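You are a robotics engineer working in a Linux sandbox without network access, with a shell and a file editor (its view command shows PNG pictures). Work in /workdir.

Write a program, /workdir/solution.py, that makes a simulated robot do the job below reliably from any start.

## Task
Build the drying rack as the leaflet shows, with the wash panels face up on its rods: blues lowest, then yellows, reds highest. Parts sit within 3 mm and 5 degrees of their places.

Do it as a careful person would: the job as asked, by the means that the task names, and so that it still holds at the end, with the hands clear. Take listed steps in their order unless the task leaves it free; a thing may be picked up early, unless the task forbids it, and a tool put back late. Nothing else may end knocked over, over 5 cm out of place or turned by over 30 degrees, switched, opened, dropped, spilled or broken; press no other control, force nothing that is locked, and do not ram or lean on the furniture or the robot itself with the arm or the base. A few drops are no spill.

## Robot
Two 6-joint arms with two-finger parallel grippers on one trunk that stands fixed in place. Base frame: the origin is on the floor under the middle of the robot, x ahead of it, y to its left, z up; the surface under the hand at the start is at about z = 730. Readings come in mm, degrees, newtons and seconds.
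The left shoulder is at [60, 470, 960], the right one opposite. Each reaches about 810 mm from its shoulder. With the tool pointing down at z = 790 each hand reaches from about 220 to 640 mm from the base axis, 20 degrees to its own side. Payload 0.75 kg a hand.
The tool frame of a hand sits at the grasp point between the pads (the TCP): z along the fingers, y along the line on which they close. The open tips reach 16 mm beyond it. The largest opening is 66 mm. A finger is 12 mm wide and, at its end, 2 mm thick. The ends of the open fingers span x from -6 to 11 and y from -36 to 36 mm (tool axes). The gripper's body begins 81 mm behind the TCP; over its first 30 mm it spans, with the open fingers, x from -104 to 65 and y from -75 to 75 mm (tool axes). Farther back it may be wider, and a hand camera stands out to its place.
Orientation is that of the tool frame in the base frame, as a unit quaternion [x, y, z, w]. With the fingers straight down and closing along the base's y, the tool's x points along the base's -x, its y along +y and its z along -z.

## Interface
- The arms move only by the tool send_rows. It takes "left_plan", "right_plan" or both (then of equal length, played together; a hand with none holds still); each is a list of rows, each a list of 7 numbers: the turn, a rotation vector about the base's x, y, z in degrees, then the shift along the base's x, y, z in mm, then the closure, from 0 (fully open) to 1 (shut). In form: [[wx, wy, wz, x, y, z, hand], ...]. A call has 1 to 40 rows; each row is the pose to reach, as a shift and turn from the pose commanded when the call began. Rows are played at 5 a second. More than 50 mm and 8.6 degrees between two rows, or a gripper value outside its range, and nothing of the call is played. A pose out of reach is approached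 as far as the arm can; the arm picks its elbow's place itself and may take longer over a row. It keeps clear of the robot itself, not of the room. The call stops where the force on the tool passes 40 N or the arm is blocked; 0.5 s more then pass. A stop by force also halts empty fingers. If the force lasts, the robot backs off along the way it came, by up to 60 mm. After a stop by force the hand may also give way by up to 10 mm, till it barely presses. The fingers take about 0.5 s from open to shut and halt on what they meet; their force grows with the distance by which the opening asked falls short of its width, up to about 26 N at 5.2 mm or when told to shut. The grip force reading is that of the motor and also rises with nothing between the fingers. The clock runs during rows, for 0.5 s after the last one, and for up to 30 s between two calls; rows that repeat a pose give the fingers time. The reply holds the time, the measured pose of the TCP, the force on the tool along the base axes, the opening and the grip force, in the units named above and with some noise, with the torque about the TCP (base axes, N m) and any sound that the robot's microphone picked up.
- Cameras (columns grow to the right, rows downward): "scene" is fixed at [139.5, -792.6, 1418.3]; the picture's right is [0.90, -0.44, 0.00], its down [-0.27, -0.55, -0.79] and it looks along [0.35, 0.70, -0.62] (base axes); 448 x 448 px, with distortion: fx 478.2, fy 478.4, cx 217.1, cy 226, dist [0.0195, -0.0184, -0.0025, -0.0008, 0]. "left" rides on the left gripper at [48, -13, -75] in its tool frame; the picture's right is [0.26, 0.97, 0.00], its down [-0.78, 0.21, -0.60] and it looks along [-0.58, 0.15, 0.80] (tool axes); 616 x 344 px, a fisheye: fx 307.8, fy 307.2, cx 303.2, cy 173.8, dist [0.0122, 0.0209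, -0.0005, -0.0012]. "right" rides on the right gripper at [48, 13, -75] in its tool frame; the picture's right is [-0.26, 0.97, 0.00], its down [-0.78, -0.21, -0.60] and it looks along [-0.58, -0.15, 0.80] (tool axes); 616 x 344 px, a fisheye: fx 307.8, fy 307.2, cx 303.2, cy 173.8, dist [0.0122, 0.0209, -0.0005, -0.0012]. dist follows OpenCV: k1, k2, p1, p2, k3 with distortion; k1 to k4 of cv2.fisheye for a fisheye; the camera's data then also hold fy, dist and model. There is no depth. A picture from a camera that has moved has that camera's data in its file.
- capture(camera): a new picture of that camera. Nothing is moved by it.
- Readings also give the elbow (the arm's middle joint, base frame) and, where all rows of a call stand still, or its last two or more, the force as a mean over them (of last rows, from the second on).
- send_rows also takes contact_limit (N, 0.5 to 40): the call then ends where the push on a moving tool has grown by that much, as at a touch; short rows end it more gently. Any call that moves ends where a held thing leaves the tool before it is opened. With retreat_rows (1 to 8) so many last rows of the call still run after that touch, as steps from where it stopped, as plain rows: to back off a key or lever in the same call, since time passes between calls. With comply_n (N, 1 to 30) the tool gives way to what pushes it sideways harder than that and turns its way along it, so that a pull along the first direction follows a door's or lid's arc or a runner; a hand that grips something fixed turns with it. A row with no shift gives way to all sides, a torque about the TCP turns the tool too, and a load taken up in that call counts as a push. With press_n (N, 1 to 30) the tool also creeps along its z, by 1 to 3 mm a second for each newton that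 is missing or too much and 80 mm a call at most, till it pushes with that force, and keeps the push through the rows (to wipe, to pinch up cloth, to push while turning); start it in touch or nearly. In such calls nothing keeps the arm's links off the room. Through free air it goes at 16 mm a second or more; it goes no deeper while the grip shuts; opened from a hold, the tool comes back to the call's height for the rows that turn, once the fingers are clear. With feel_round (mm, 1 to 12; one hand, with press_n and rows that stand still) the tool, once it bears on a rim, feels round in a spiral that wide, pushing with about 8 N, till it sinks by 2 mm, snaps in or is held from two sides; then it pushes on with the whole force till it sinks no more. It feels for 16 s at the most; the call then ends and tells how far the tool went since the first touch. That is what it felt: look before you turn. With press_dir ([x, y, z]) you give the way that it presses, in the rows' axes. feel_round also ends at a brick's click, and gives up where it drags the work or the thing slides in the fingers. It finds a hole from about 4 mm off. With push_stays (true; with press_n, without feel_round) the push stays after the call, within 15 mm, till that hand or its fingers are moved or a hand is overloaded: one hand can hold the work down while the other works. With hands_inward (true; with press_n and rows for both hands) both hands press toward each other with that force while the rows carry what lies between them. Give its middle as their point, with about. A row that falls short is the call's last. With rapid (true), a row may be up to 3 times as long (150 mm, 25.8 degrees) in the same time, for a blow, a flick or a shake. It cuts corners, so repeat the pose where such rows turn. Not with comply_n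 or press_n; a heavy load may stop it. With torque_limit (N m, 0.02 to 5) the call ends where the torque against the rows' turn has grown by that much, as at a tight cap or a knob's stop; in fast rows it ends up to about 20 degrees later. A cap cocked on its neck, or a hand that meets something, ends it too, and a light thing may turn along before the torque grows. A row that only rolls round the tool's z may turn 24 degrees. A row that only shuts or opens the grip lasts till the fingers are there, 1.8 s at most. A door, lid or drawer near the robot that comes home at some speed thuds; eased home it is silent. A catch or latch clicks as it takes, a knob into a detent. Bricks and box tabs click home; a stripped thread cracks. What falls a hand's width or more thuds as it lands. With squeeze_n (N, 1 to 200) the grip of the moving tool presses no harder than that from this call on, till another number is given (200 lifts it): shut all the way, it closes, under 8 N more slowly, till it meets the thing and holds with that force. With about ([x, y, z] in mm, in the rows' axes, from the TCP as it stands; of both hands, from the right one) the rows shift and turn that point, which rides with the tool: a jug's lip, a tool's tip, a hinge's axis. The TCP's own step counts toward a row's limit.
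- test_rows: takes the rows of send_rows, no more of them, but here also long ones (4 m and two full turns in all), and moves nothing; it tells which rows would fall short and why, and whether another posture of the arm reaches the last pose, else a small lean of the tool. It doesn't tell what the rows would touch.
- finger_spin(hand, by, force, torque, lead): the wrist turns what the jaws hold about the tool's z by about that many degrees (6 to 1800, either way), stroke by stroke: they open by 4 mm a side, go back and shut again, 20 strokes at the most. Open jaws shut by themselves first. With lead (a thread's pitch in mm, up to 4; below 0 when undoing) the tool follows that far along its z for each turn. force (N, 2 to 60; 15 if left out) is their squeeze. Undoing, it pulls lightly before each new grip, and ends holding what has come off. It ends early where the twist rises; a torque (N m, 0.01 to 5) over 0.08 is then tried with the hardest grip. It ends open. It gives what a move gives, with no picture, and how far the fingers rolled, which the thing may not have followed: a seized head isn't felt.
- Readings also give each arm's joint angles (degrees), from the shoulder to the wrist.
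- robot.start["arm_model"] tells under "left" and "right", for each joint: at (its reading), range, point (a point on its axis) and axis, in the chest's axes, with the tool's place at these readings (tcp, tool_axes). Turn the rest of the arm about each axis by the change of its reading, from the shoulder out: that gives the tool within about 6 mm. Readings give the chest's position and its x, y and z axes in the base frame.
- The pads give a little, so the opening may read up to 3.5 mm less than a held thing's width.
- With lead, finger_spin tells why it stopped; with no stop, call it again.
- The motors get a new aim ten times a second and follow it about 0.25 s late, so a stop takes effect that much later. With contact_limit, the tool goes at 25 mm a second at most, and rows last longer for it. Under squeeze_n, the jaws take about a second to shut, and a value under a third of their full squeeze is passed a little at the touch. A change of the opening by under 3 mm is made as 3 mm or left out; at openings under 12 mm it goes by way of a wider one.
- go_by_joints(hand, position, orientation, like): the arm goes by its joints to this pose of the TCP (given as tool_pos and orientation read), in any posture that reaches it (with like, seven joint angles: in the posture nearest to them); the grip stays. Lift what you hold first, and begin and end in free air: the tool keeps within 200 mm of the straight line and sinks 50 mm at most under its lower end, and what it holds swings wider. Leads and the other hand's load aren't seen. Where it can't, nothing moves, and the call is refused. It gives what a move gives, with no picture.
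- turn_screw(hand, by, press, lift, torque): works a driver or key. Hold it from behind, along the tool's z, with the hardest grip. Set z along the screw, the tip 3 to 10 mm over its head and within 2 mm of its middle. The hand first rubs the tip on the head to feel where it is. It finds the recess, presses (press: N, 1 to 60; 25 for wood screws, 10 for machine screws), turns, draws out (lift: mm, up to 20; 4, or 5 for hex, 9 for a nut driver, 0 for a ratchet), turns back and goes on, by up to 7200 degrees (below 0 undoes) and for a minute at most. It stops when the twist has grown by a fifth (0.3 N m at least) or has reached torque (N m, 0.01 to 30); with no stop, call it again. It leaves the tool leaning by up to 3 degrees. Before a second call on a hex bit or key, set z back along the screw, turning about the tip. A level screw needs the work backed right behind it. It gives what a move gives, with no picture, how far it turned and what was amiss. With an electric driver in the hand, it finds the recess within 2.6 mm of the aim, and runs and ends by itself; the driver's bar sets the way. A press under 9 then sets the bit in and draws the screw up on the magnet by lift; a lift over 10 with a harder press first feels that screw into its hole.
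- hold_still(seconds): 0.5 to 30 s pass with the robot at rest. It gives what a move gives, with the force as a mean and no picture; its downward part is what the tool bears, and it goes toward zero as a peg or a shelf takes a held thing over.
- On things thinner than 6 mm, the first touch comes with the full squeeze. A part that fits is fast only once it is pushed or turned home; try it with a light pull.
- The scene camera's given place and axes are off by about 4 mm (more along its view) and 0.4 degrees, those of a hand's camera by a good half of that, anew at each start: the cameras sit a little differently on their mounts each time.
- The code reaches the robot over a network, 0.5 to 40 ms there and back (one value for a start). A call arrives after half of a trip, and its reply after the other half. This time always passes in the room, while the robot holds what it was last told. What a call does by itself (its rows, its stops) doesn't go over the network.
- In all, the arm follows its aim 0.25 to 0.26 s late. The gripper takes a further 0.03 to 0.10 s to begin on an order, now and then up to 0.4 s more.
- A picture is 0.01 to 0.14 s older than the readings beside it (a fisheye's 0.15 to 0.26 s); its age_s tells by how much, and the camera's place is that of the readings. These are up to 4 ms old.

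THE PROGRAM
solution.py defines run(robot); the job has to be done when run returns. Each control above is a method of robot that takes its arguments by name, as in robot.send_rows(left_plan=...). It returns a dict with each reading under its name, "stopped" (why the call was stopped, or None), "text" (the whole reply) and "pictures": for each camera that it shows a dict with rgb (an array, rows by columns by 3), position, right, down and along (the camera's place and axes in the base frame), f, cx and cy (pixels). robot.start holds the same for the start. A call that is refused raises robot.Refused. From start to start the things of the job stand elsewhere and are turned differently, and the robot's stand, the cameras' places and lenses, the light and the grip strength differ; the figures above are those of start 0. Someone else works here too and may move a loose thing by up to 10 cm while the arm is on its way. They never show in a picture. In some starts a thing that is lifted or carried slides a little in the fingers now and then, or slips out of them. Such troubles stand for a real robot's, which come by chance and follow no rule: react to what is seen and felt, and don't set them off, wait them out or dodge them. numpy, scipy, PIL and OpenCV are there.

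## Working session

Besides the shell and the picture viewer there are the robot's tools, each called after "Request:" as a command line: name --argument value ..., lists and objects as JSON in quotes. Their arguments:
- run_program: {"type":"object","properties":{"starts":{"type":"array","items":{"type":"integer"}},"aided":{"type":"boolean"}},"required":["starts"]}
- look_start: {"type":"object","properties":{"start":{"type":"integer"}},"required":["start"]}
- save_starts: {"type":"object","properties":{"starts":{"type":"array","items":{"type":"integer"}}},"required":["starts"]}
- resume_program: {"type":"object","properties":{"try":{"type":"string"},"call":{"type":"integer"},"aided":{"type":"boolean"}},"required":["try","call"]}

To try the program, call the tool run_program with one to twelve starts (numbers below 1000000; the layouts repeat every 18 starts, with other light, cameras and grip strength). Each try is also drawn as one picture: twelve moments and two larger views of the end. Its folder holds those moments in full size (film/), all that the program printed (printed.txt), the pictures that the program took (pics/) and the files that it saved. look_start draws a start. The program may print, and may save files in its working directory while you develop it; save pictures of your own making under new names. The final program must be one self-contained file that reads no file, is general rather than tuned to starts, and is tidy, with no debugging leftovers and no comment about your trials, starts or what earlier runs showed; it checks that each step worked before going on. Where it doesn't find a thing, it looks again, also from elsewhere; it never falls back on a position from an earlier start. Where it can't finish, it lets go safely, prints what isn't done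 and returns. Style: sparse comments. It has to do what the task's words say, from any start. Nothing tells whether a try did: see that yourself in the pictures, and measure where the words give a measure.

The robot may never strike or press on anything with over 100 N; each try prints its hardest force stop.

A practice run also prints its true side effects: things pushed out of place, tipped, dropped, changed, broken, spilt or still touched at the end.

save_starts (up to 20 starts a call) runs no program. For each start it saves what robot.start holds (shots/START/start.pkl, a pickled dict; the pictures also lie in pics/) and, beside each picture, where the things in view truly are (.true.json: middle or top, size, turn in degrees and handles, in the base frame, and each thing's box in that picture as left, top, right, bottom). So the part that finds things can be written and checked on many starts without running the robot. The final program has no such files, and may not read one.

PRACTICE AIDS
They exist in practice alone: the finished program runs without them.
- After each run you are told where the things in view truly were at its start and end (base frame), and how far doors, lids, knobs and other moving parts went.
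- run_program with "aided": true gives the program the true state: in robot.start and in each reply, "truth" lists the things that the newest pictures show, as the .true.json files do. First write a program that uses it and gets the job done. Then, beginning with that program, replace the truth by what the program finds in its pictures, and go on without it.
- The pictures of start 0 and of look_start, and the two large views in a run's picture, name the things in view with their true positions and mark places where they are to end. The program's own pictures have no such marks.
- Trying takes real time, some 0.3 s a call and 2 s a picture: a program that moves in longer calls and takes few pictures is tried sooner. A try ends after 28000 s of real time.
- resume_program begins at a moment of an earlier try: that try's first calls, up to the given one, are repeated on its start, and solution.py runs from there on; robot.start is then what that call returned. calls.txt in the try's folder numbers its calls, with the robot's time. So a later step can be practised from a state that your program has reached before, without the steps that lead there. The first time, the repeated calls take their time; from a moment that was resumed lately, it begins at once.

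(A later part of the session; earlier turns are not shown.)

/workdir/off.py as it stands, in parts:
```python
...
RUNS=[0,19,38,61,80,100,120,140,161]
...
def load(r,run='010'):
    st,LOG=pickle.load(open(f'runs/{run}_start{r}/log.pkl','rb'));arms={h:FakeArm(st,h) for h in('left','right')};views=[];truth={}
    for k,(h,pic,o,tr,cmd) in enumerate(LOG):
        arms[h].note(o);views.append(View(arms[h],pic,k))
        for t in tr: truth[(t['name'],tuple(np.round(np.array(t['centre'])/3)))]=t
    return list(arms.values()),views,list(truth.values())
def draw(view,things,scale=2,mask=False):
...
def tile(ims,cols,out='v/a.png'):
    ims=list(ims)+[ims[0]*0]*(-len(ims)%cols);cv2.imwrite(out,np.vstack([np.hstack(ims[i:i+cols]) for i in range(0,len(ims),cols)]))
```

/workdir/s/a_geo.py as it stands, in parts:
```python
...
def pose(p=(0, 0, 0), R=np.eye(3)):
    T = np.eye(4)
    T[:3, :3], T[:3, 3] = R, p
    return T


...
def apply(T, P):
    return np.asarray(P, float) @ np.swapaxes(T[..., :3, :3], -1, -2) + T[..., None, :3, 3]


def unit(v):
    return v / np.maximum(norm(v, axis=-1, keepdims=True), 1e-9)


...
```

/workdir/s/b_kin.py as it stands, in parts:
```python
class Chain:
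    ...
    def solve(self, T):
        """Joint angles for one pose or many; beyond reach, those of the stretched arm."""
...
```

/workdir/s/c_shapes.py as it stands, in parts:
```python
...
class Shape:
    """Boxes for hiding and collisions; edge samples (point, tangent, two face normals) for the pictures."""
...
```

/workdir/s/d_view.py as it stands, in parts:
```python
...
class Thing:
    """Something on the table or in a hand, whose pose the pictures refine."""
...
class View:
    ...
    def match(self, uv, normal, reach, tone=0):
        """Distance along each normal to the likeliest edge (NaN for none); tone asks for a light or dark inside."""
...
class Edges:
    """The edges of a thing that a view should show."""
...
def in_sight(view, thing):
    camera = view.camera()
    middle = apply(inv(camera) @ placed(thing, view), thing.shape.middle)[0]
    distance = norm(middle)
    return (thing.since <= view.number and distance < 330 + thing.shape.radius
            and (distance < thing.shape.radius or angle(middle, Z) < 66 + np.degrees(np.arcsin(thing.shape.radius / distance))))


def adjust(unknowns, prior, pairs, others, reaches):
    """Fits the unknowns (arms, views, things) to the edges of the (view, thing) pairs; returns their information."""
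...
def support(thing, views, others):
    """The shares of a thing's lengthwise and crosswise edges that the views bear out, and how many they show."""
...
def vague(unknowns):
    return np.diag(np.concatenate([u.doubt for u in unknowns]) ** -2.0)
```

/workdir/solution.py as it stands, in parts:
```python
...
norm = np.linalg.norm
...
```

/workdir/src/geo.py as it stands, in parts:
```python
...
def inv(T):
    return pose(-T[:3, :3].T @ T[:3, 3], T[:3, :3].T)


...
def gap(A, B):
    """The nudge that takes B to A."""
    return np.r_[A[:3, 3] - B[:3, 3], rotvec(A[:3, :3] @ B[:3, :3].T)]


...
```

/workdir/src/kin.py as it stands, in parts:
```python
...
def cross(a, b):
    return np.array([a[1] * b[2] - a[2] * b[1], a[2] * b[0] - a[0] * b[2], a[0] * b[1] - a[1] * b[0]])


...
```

View /workdir/v/a.png

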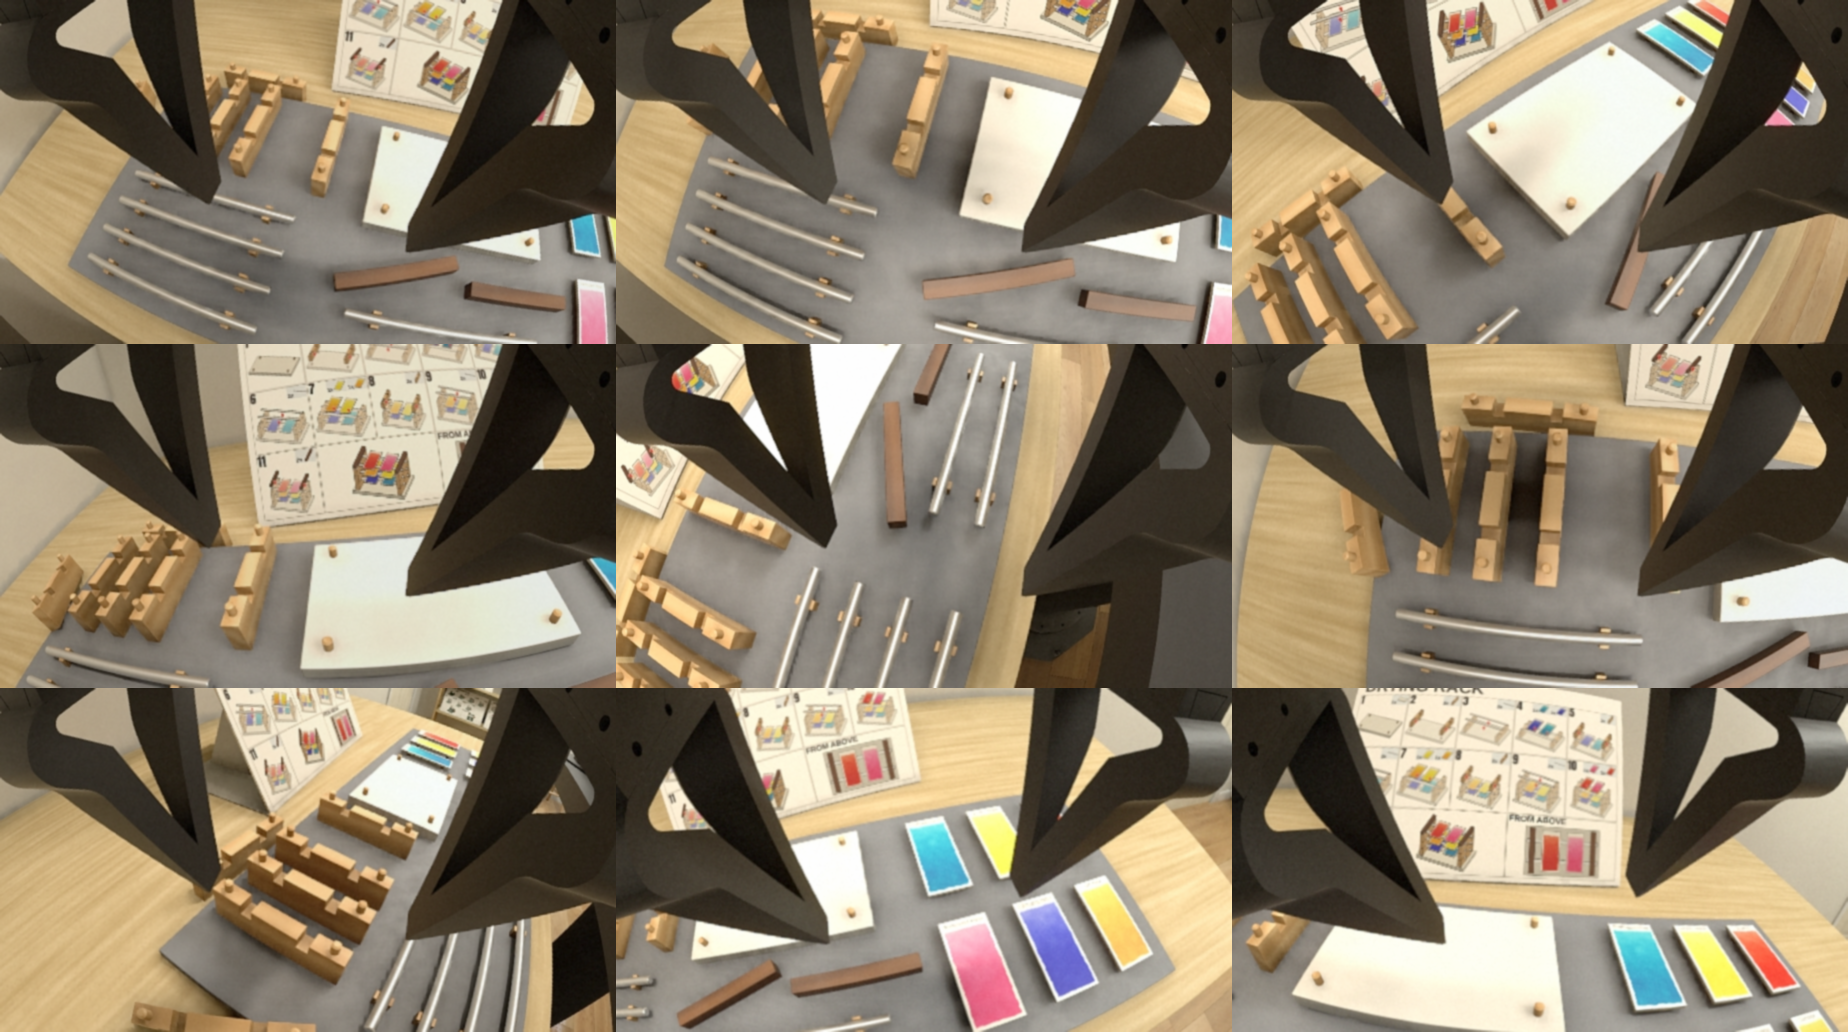

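```bash
cd /workdir && export OMP_NUM_THREADS=1 && cat > t6.py <<'E'
exec(open('off.py').read())
import collections
SH={s.name:s for s in(MAT,BASE,SIDE,ROD,PANEL,CAP)}
def restore(r):
    arms,views,truth=load(r);E,TH,SL=pickle.load(open(f'v/full{r}.pkl','rb'))
    for a,e in zip(arms,E): a.error=e
    for v,s in zip(views,SL): v.slack=s
    return arms,views,truth,[Thing(SH[n],T,d) for n,T,d in TH]
if __name__=='__main__':
  acc=collections.defaultdict(list);ERR=collections.defaultdict(list)
  for r in RUNS:
    arms,views,truth,things=restore(r)
    for t in things:
        s,c=support(t,[v for v in views if in_sight(v,t)],things)
        if s.min()<.6 and t.shape is not ROD: continue
        if t.shape in(SIDE,ROD,PANEL):
            c=apply(t.T,[0,0,{'side':23.5,'rod':5,'panel':1.5}[t.shape.name]])[0];u=min(truth,key=lambda u:norm(c-u['centre']))
            if norm(c-u['centre'])<8: ERR[t.shape.name].append(np.r_[r,c-u['centre']])
        if t.shape is ROD: continue
        for v in views:
            if not in_sight(v,t): continue
            e=Edges(v,t,things)
            if len(e)<6: continue
            d=v.match(e.uv,e.normal,2.5);loc=apply(inv(t.T),e.point);pull=e.pull@t.T[:3,:3]
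            S=t.shape.samples
            for p,w,dd in zip(loc,pull,d):
                k=norm(S[:,0]-p,axis=1).argmin()
                if np.isfinite(dd) and norm(S[k,0]-p)<1e-3:
                    tan=np.abs(S[k,1]);sg=np.where(p<0,-1,1)*[1,1,0]+[0,0,1]
                    if t.shape is PANEL: sg[0]=1
                    key=(t.shape.name,'xyz'[tan.argmax()],tuple(np.round(p*sg*(1-tan),1)));acc[key].append(np.r_[w*sg,dd])
  for key in sorted(acc):
    a=np.array(acc[key]);A,b=a[:,:3],a[:,3];x=np.zeros(3)
    for i in range(10):
        w=1/(.4+(b-A@x)**2);H=(A.T*w)@A+np.eye(3)*5;x=np.linalg.solve(H,(A.T*w)@b)
    print(key[0],key[1],np.array(key[2]),len(a),'shift',np.round(x,2).tolist(),'med px %.2f'%np.median(np.abs(b)))
  for k,a in ERR.items():
    a=np.array(a);print(k,'mean',a[:,1:].mean(0),'per run',[a[a[:,0]==r,1:].mean(0).round(1).tolist() for r in RUNS if (a[:,0]==r).any()])
E
python t6.py
```

```text
base x [  0.  110.    3.5] 1234 shift [-0.0, -0.39, -0.61] med px 0.27
base x [  0.  110.   17.5] 2985 shift [0.0, 0.04, -0.24] med px 0.15
base y [70.   0.   3.5] 2014 shift [-0.52, -0.0, -1.71] med px 0.71
base y [70.   0.  17.5] 4748 shift [-0.04, -0.0, -0.05] med px 0.12
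base z [ 70. 110.   0.] 462 shift [-0.36, -0.77, 0.0] med px 0.77
cap x [0. 8. 0.] 3560 shift [-0.0, 0.17, 1.4] med px 0.36
cap x [ 0.  8. 18.] 7244 shift [-0.0, -0.11, -0.32] med px 0.26
cap y [65.  0.  0.] 372 shift [-0.08, 0.0, 0.7] med px 0.37
cap y [65.  0. 18.] 868 shift [-0.13, 0.0, -0.33] med px 0.33
cap z [65.  8.  0.] 1224 shift [-0.23, -0.15, 0.0] med px 0.42
mat x [  0. 429.   0.] 518 shift [-0.0, 0.45, 1.51] med px 0.38
mat x [  0. 429.  12.] 2890 shift [-0.0, 0.22, -0.37] med px 0.22
mat y [164.   0.   0.] 1504 shift [0.23, -0.0, 1.18] med px 0.16
mat y [164.   0.  12.] 8357 shift [0.14, -0.0, 0.01] med px 0.19
mat z [164. 429.   0.] 45 shift [0.09, 0.28, 0.0] med px 0.37
panel x [ 0. 23.  3.] 14274 shift [-0.0, -0.63, -0.06] med px 0.63
panel x [ 0. 26.  0.] 7864 shift [-0.0, 0.19, 2.18] med px 0.46
panel x [ 0. 26.  3.] 16703 shift [0.0, 0.31, -0.32] med px 0.30
panel y [-58.   0.   0.] 2570 shift [-0.07, 0.0, 1.93] med px 0.49
panel y [-58.   0.   3.] 3418 shift [-0.23, -0.0, -0.63] med px 0.34
panel y [-55.   0.   3.] 3133 shift [1.2, -0.0, 0.03] med px 1.22
panel y [46.  0.  3.] 3354 shift [-0.45, 0.0, -0.53] med px 0.63
panel y [58.  0.  0.] 348 shift [0.0, -0.0, 0.91] med px 0.13
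panel y [58.  0.  3.] 3829 shift [0.12, 0.0, -0.04] med px 0.15
panel z [-58.  26.   0.] 439 shift [0.74, 0.06, -0.0] med px 0.69
panel z [58. 26.  0.] 306 shift [-0.5, -0.51, -0.0] med px 0.68
side x [0. 8. 0.] 8035 shift [0.0, -0.2, 0.14] med px 0.27
side x [ 0.  8. 25.] 2019 shift [-0.0, 0.13, -0.23] med px 0.28
side x [ 0.  8. 36.] 12283 shift [0.0, 0.04, -0.18] med px 0.17
side y [22.5  0.  25. ] 854 shift [-0.18, 0.0, -0.01] med px 0.29
side y [22.5  0.  36. ] 1835 shift [0.08, -0.0, -0.16] med px 0.23
side y [33.5  0.  25. ] 862 shift [-0.04, 0.0, 0.19] med px 0.27
side y [33.5  0.  36. ] 1871 shift [-0.12, -0.0, -0.19] med px 0.27
side y [65.  0.  0.] 1002 shift [-0.26, 0.0, 0.3] med px 0.38
side y [65.  0. 36.] 1618 shift [-0.01, 0.0, -0.37] med px 0.28
side z [22.5  8.   0. ] 2044 shift [-0.06, -0.33, -0.0] med px 0.51
side z [33.5  8.   0. ] 2073 shift [0.05, -0.34, -0.0] med px 0.50
side z [65.  8.  0.] 6431 shift [-0.1, -0.32, 0.0] med px 0.36
panel mean [-1.  -1.3  0.5] per run [[5.4, 2.4, 0.5], [-1.0, -4.0, 0.5], [-5.0, -3.5, 0.5], [0.6, 0.6, 0.5], [-4.4, -4.6, 0.5], [-1.1, -2.5, 0.5], [-3.1, -4.0, 0.5], [-2.5, 2.3, 0.5], [1.9, 1.2, 0.5]]
side mean [ 0.6 -1.9  0.5] per run [[4.5, 1.8, 0.4], [2.9, -5.5, 0.5], [-1.1, -3.9, 0.4], [-1.1, 0.4, 0.5], [1.8, -5.8, 0.4], [2.5, -3.1, 0.4], [3.4, -4.5, 0.5], [-5.1, 2.2, 0.4], [-2.7, 1.6, 0.5]]
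rod mean [ 1.7 -1.1 -0.5] per run [[6.6, 1.9, -0.5], [6.1, -3.4, -0.5], [0.3, -2.1, -0.5], [-1.8, 0.0, -0.5], [2.3, -3.6, -0.5], [2.2, -2.1, -0.5], [4.3, -2.2, -0.5], [-2.9, 1.9, -0.5], [-2.1, 0.4, -0.5]]
```

```bash
cd /workdir && export OMP_NUM_THREADS=1 && cat > t7.py <<'E'
__name__='x';exec(open('t6.py').read())
import json
c=json.load(open('start0/pics/000_scene.json'))
def ray(u,v):
    x=cv2.undistortPoints(np.array([[[u,v]]],float),np.array([[c['f'],0,c['cx']],[0,c['fy'],c['cy']],[0,0,1]]),np.array(c['dist']))[0,0]
    return x[0]*np.array(c['right'])+x[1]*np.array(c['down'])+np.array(c['along'])
o=np.array(c['position']);d=ray(313,254);br=o+d*(730-o[2])/d[2];d=ray(384,127);tr=o+d*(br[1]-o[1])/d[1];d=ray(264,62);tl=o+d*(tr[2]-o[2])/d[2];print(br,tr,tl)
def easel(w,h,lean):
    a,b=np.array([0,0,0.]),np.array([lean,0,h]);n=unit(np.cross(Y,a-b))
    if n[0]>0:n=-n
    E=[(a-w*Y,a+w*Y,n,-Z),(b-w*Y,b+w*Y,n,X),(a-w*Y,b-w*Y,n,-Y),(a+w*Y,b+w*Y,n,Y)]
    return Shape('leaflet',[((lean-1,-w,0),(lean,w,h))],E,step=10)
ims=[]
for r in RUNS:
    arms,views,truth,things=restore(r);mat,base=things[:2]
    L=easel((tl[1]-tr[1])/2,tr[2]-730,tr[0]-br[0]);t=Thing(L,base.T@pose((br[0]-505,(tl[1]+tr[1])/2+45,-12)),[10,10,.1,.1,3,3])
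    adjust([t],vague([t]),[(v,t) for v in views],things,(12,8,6,4,3,2))
    acc=collections.defaultdict(list)
    for v in views:
        e=Edges(v,t,things)
        if len(e)<4: continue
        d=v.match(e.uv,e.normal,6);loc=apply(inv(t.T),e.point)
        for p,dd,w in zip(loc,d,e.pull): 
            k='bot' if p[2]<.1 else 'top' if p[2]>L.high[2]-.1 else 'l' if p[1]>0 else 'r';acc[k].append(dd/norm(w))
    print(r,gap(inv(base.T)@t.T,np.eye(4)),(inv(mat.T)@t.T)[:3,3],{k:(len(a),round(np.nanmedian(a),1)) for k,a in acc.items()})
    if r in(0,161,120):
        in_sight=lambda v,t:True
        ims+=[draw(views[k],[t],1) for k in (3,11,15)]
tile(ims,3)
E
python t7.py
```

```text
[ 669.4 -188.2  730. ] [ 790.6 -188.2 1003.2] [ 766.3  215.5 1003.2]
0 [160.6  58.1 -12.   -0.    2.5  -0.5] [226.2  57.6  -0.3] {'bot': (315, np.float64(1.3)), 'l': (73, np.float64(0.3)), 'r': (94, np.float64(0.9)), 'top': (10, np.float64(-0.2))}
19 [166.   58.4 -12.   -0.   -0.3  -0.2] [100.9  58.8  -0. ] {'r': (88, np.float64(-0.2)), 'top': (6, np.float64(0.0)), 'l': (47, np.float64(-0.3))}
38 [166.2  58.2 -11.9   0.   -5.   -0.1] [-232.1  -58.1   -0.2] {'bot': (265, np.float64(-0.0)), 'l': (31, np.float64(3.2)), 'r': (81, np.float64(0.4))}
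61 [162.8  56.8 -12.    0.   -0.4   1. ] [227.7  56.7  -0.1] {'bot': (313, np.float64(-0.1)), 'l': (55, np.float64(-5.4)), 'r': (102, np.float64(0.3))}
80 [158.2  65.6 -12.   -0.    2.7  -2.1] [-224.   -65.2   -0.1] {'bot': (294, np.float64(2.0)), 'l': (34, np.float64(0.9)), 'r': (88, np.float64(0.6)), 'top': (15, np.float64(-0.1))}
100 [166.3  61.  -12.   -0.   -0.1  -0. ] [101.2  61.2  -0.1] {'r': (37, np.float64(0.1)), 'l': (31, np.float64(-0.1))}
120 [163.5  57.1 -12.   -0.    3.   -2. ] [-229.3  -57.5   -0.2] {'bot': (269, np.float64(-0.1)), 'l': (36, np.float64(nan)), 'r': (86, np.float64(-0.1)), 'top': (9, np.float64(nan))}
140 [167.4  59.3 -12.   -0.1  -2.6   1. ] [232.8  59.2  -0.4] {'bot': (249, np.float64(-1.0)), 'l': (39, np.float64(0.4)), 'r': (79, np.float64(-2.0))}
161 [167.1  58.3 -12.   -0.   -1.6  -0.3] [-101.6  -58.    -0.1] {'r': (41, np.float64(-0.2)), 'l': (62, np.float64(0.2))}/workdir/t7.py:25: RuntimeWarning: All-NaN slice encountered
  print(r,gap(inv(base.T)@t.T,np.eye(4)),(inv(mat.T)@t.T)[:3,3],{k:(len(a),round(np.nanmedian(a),1)) for k,a in acc.items()})
```

View /workdir/v/a.png

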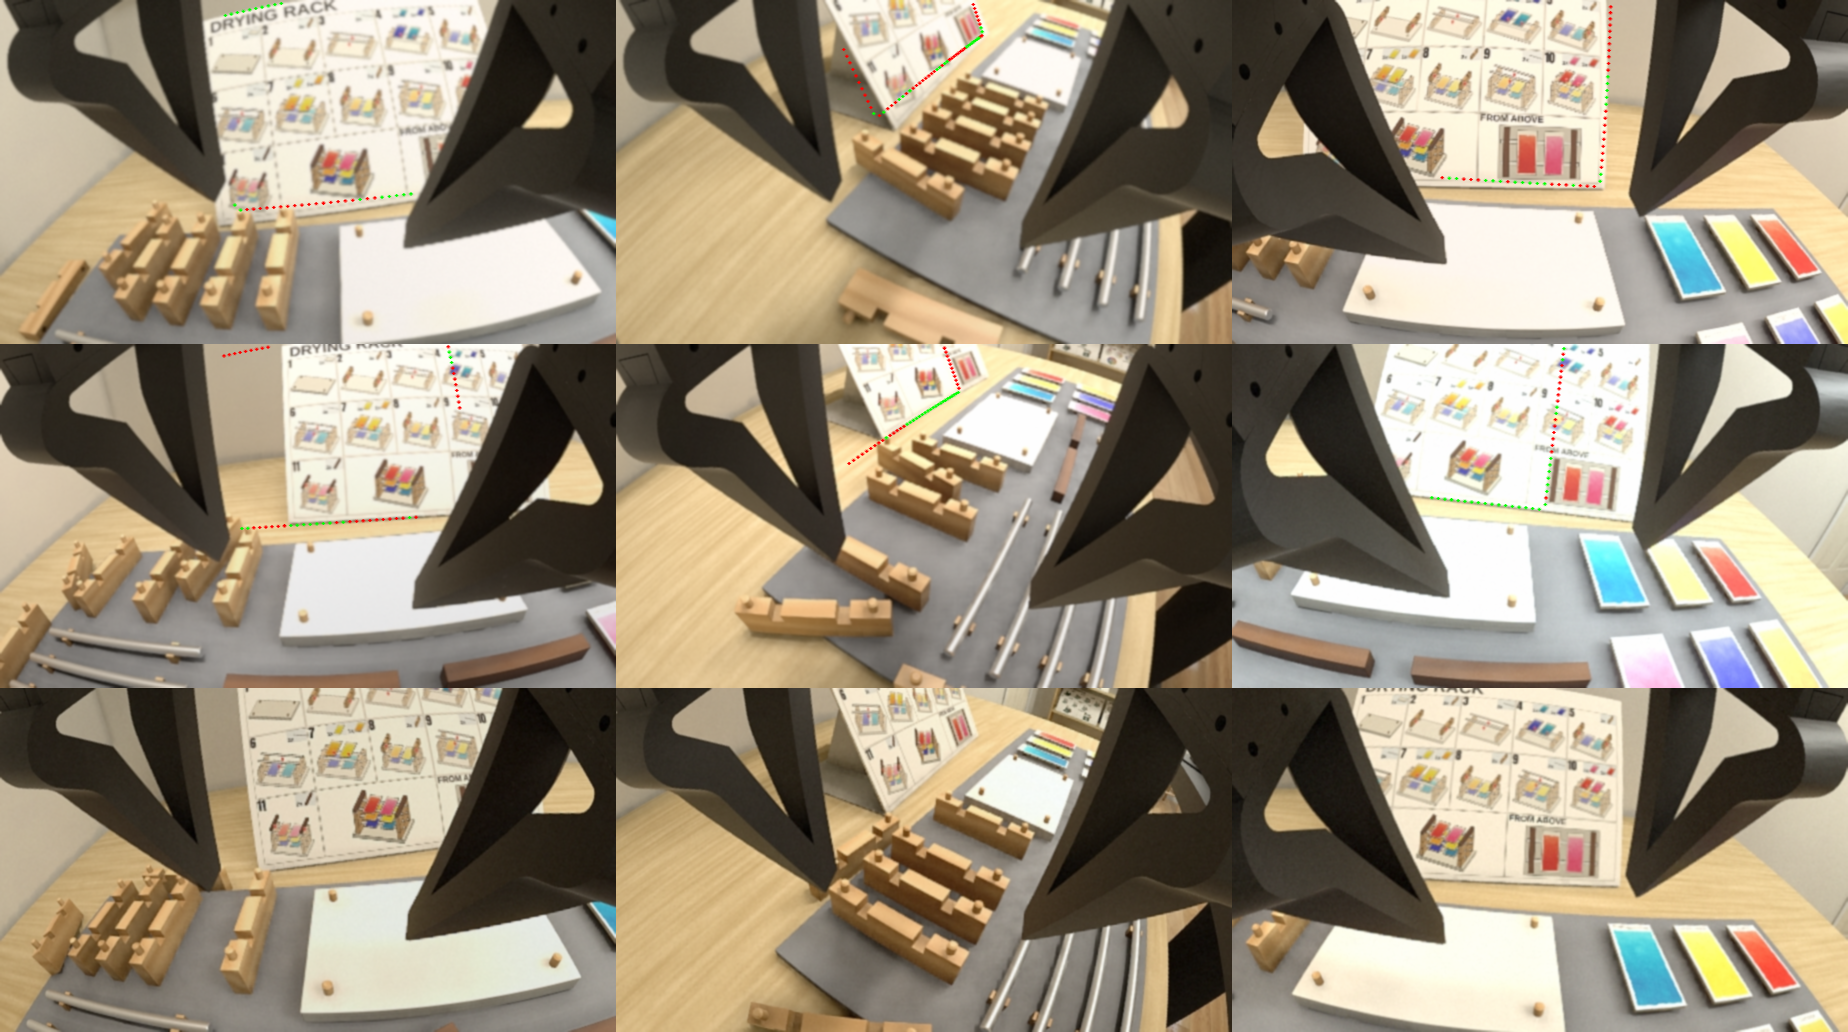

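```bash
cd /workdir
python - <<'E'
import pickle,numpy as np
st,LOG=pickle.load(open('runs/010_start0/log.pkl','rb'))
for h in('left','right'): print(st['arm_model'][h]['range'],st['arm_model'][h]['at'])
print(LOG[3][2]); print(st.keys())
E
cat runs/009_start0/calls.txt | head -5; ls runs/009_start0 runs/010_start0/pics | head -20
```

```text
[[-175.0, 175.0], [-104.0, 70.0], [0.0, 0.0], [2.0, 178.0], [-175.0, 175.0], [-105.0, 126.0], [-175.0, 175.0]] [51.17, 13.48, 0.0, 85.62, 0.02, 82.19, 50.88]
[[-175.0, 175.0], [-104.0, 70.0], [0.0, 0.0], [2.0, 178.0], [-175.0, 175.0], [-105.0, 126.0], [-175.0, 175.0]] [52.46, 19.37, 0.0, 68.19, 0.05, 93.75, 52.1]
{'stopped': None, 'time_s': 11.9, 'left_tool_pos': [400.8, 70.0, 912.9], 'left_orientation': [0.113, 0.971, 0.107, 0.183], 'left_force': [0.8, -0.4, 1.3], 'left_mean force': [0.45, -0.41, 0.8], 'left_wrist_torque': [0.04, 0.05, -0.04], 'left_opening': 66.0, 'left_grip_force': 0.1, 'left_joint angles': [58.6, 34.4, 0.0, 71.0, -25.5, 72.9, 52.6], 'left_elbow': [174.0, 283.9, 1174.1], 'right_tool_pos': [334.4, -112.2, 1035.7], 'right_orientation': [-0.002, 1.0, -0.007, -0.008], 'right_force': [0.6, 0.8, 0.5], 'right_mean force': [0.29, 0.55, 0.06], 'right_wrist_torque': [-0.03, 0.0, -0.03], 'right_opening': 66.0, 'right_grip_force': 0.1, 'right_joint angles': [52.4, 19.4, 0.0, 68.3, 0.3, 93.6, 52.1], 'right_elbow': [155.1, -346.9, 1223.1], "left joints allow a turn about the tool's z of": [220.0, -120.0], 'chest position': [0.1, 0.1, 959.9], 'chest axes': [[1.0, 0.0, 0.0], [0.0, 1.0, 0.0], [0.0, 0.0, 1.0]]}
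dict_keys(['stopped', 'text', 'time_s', 'left_tool_pos', 'left_orientation', 'left_force', 'left_wrist_torque', 'left_opening', 'left_grip_force', 'left_joint angles', 'left_elbow', 'right_tool_pos', 'right_orientation', 'right_force', 'right_wrist_torque', 'right_opening', 'right_grip_force', 'right_joint angles', 'right_elbow', 'chest position', 'chest axes', 'truth', 'arm_model'])
1 1.5 s send_rows
2 3.0 s send_rows
3 7.2 s send_rows
4 8.5 s send_rows
5 9.5 s hold_still
runs/009_start0:
calls.txt
film
film.png
out.txt
pics
pics.pkl
printed.txt
solution.py

runs/010_start0/pics:
000_left.json
000_left.png
000_right.json
000_right.png
000_scene.json
000_scene.png
002_left.json
002_left.png
004_left.json
```

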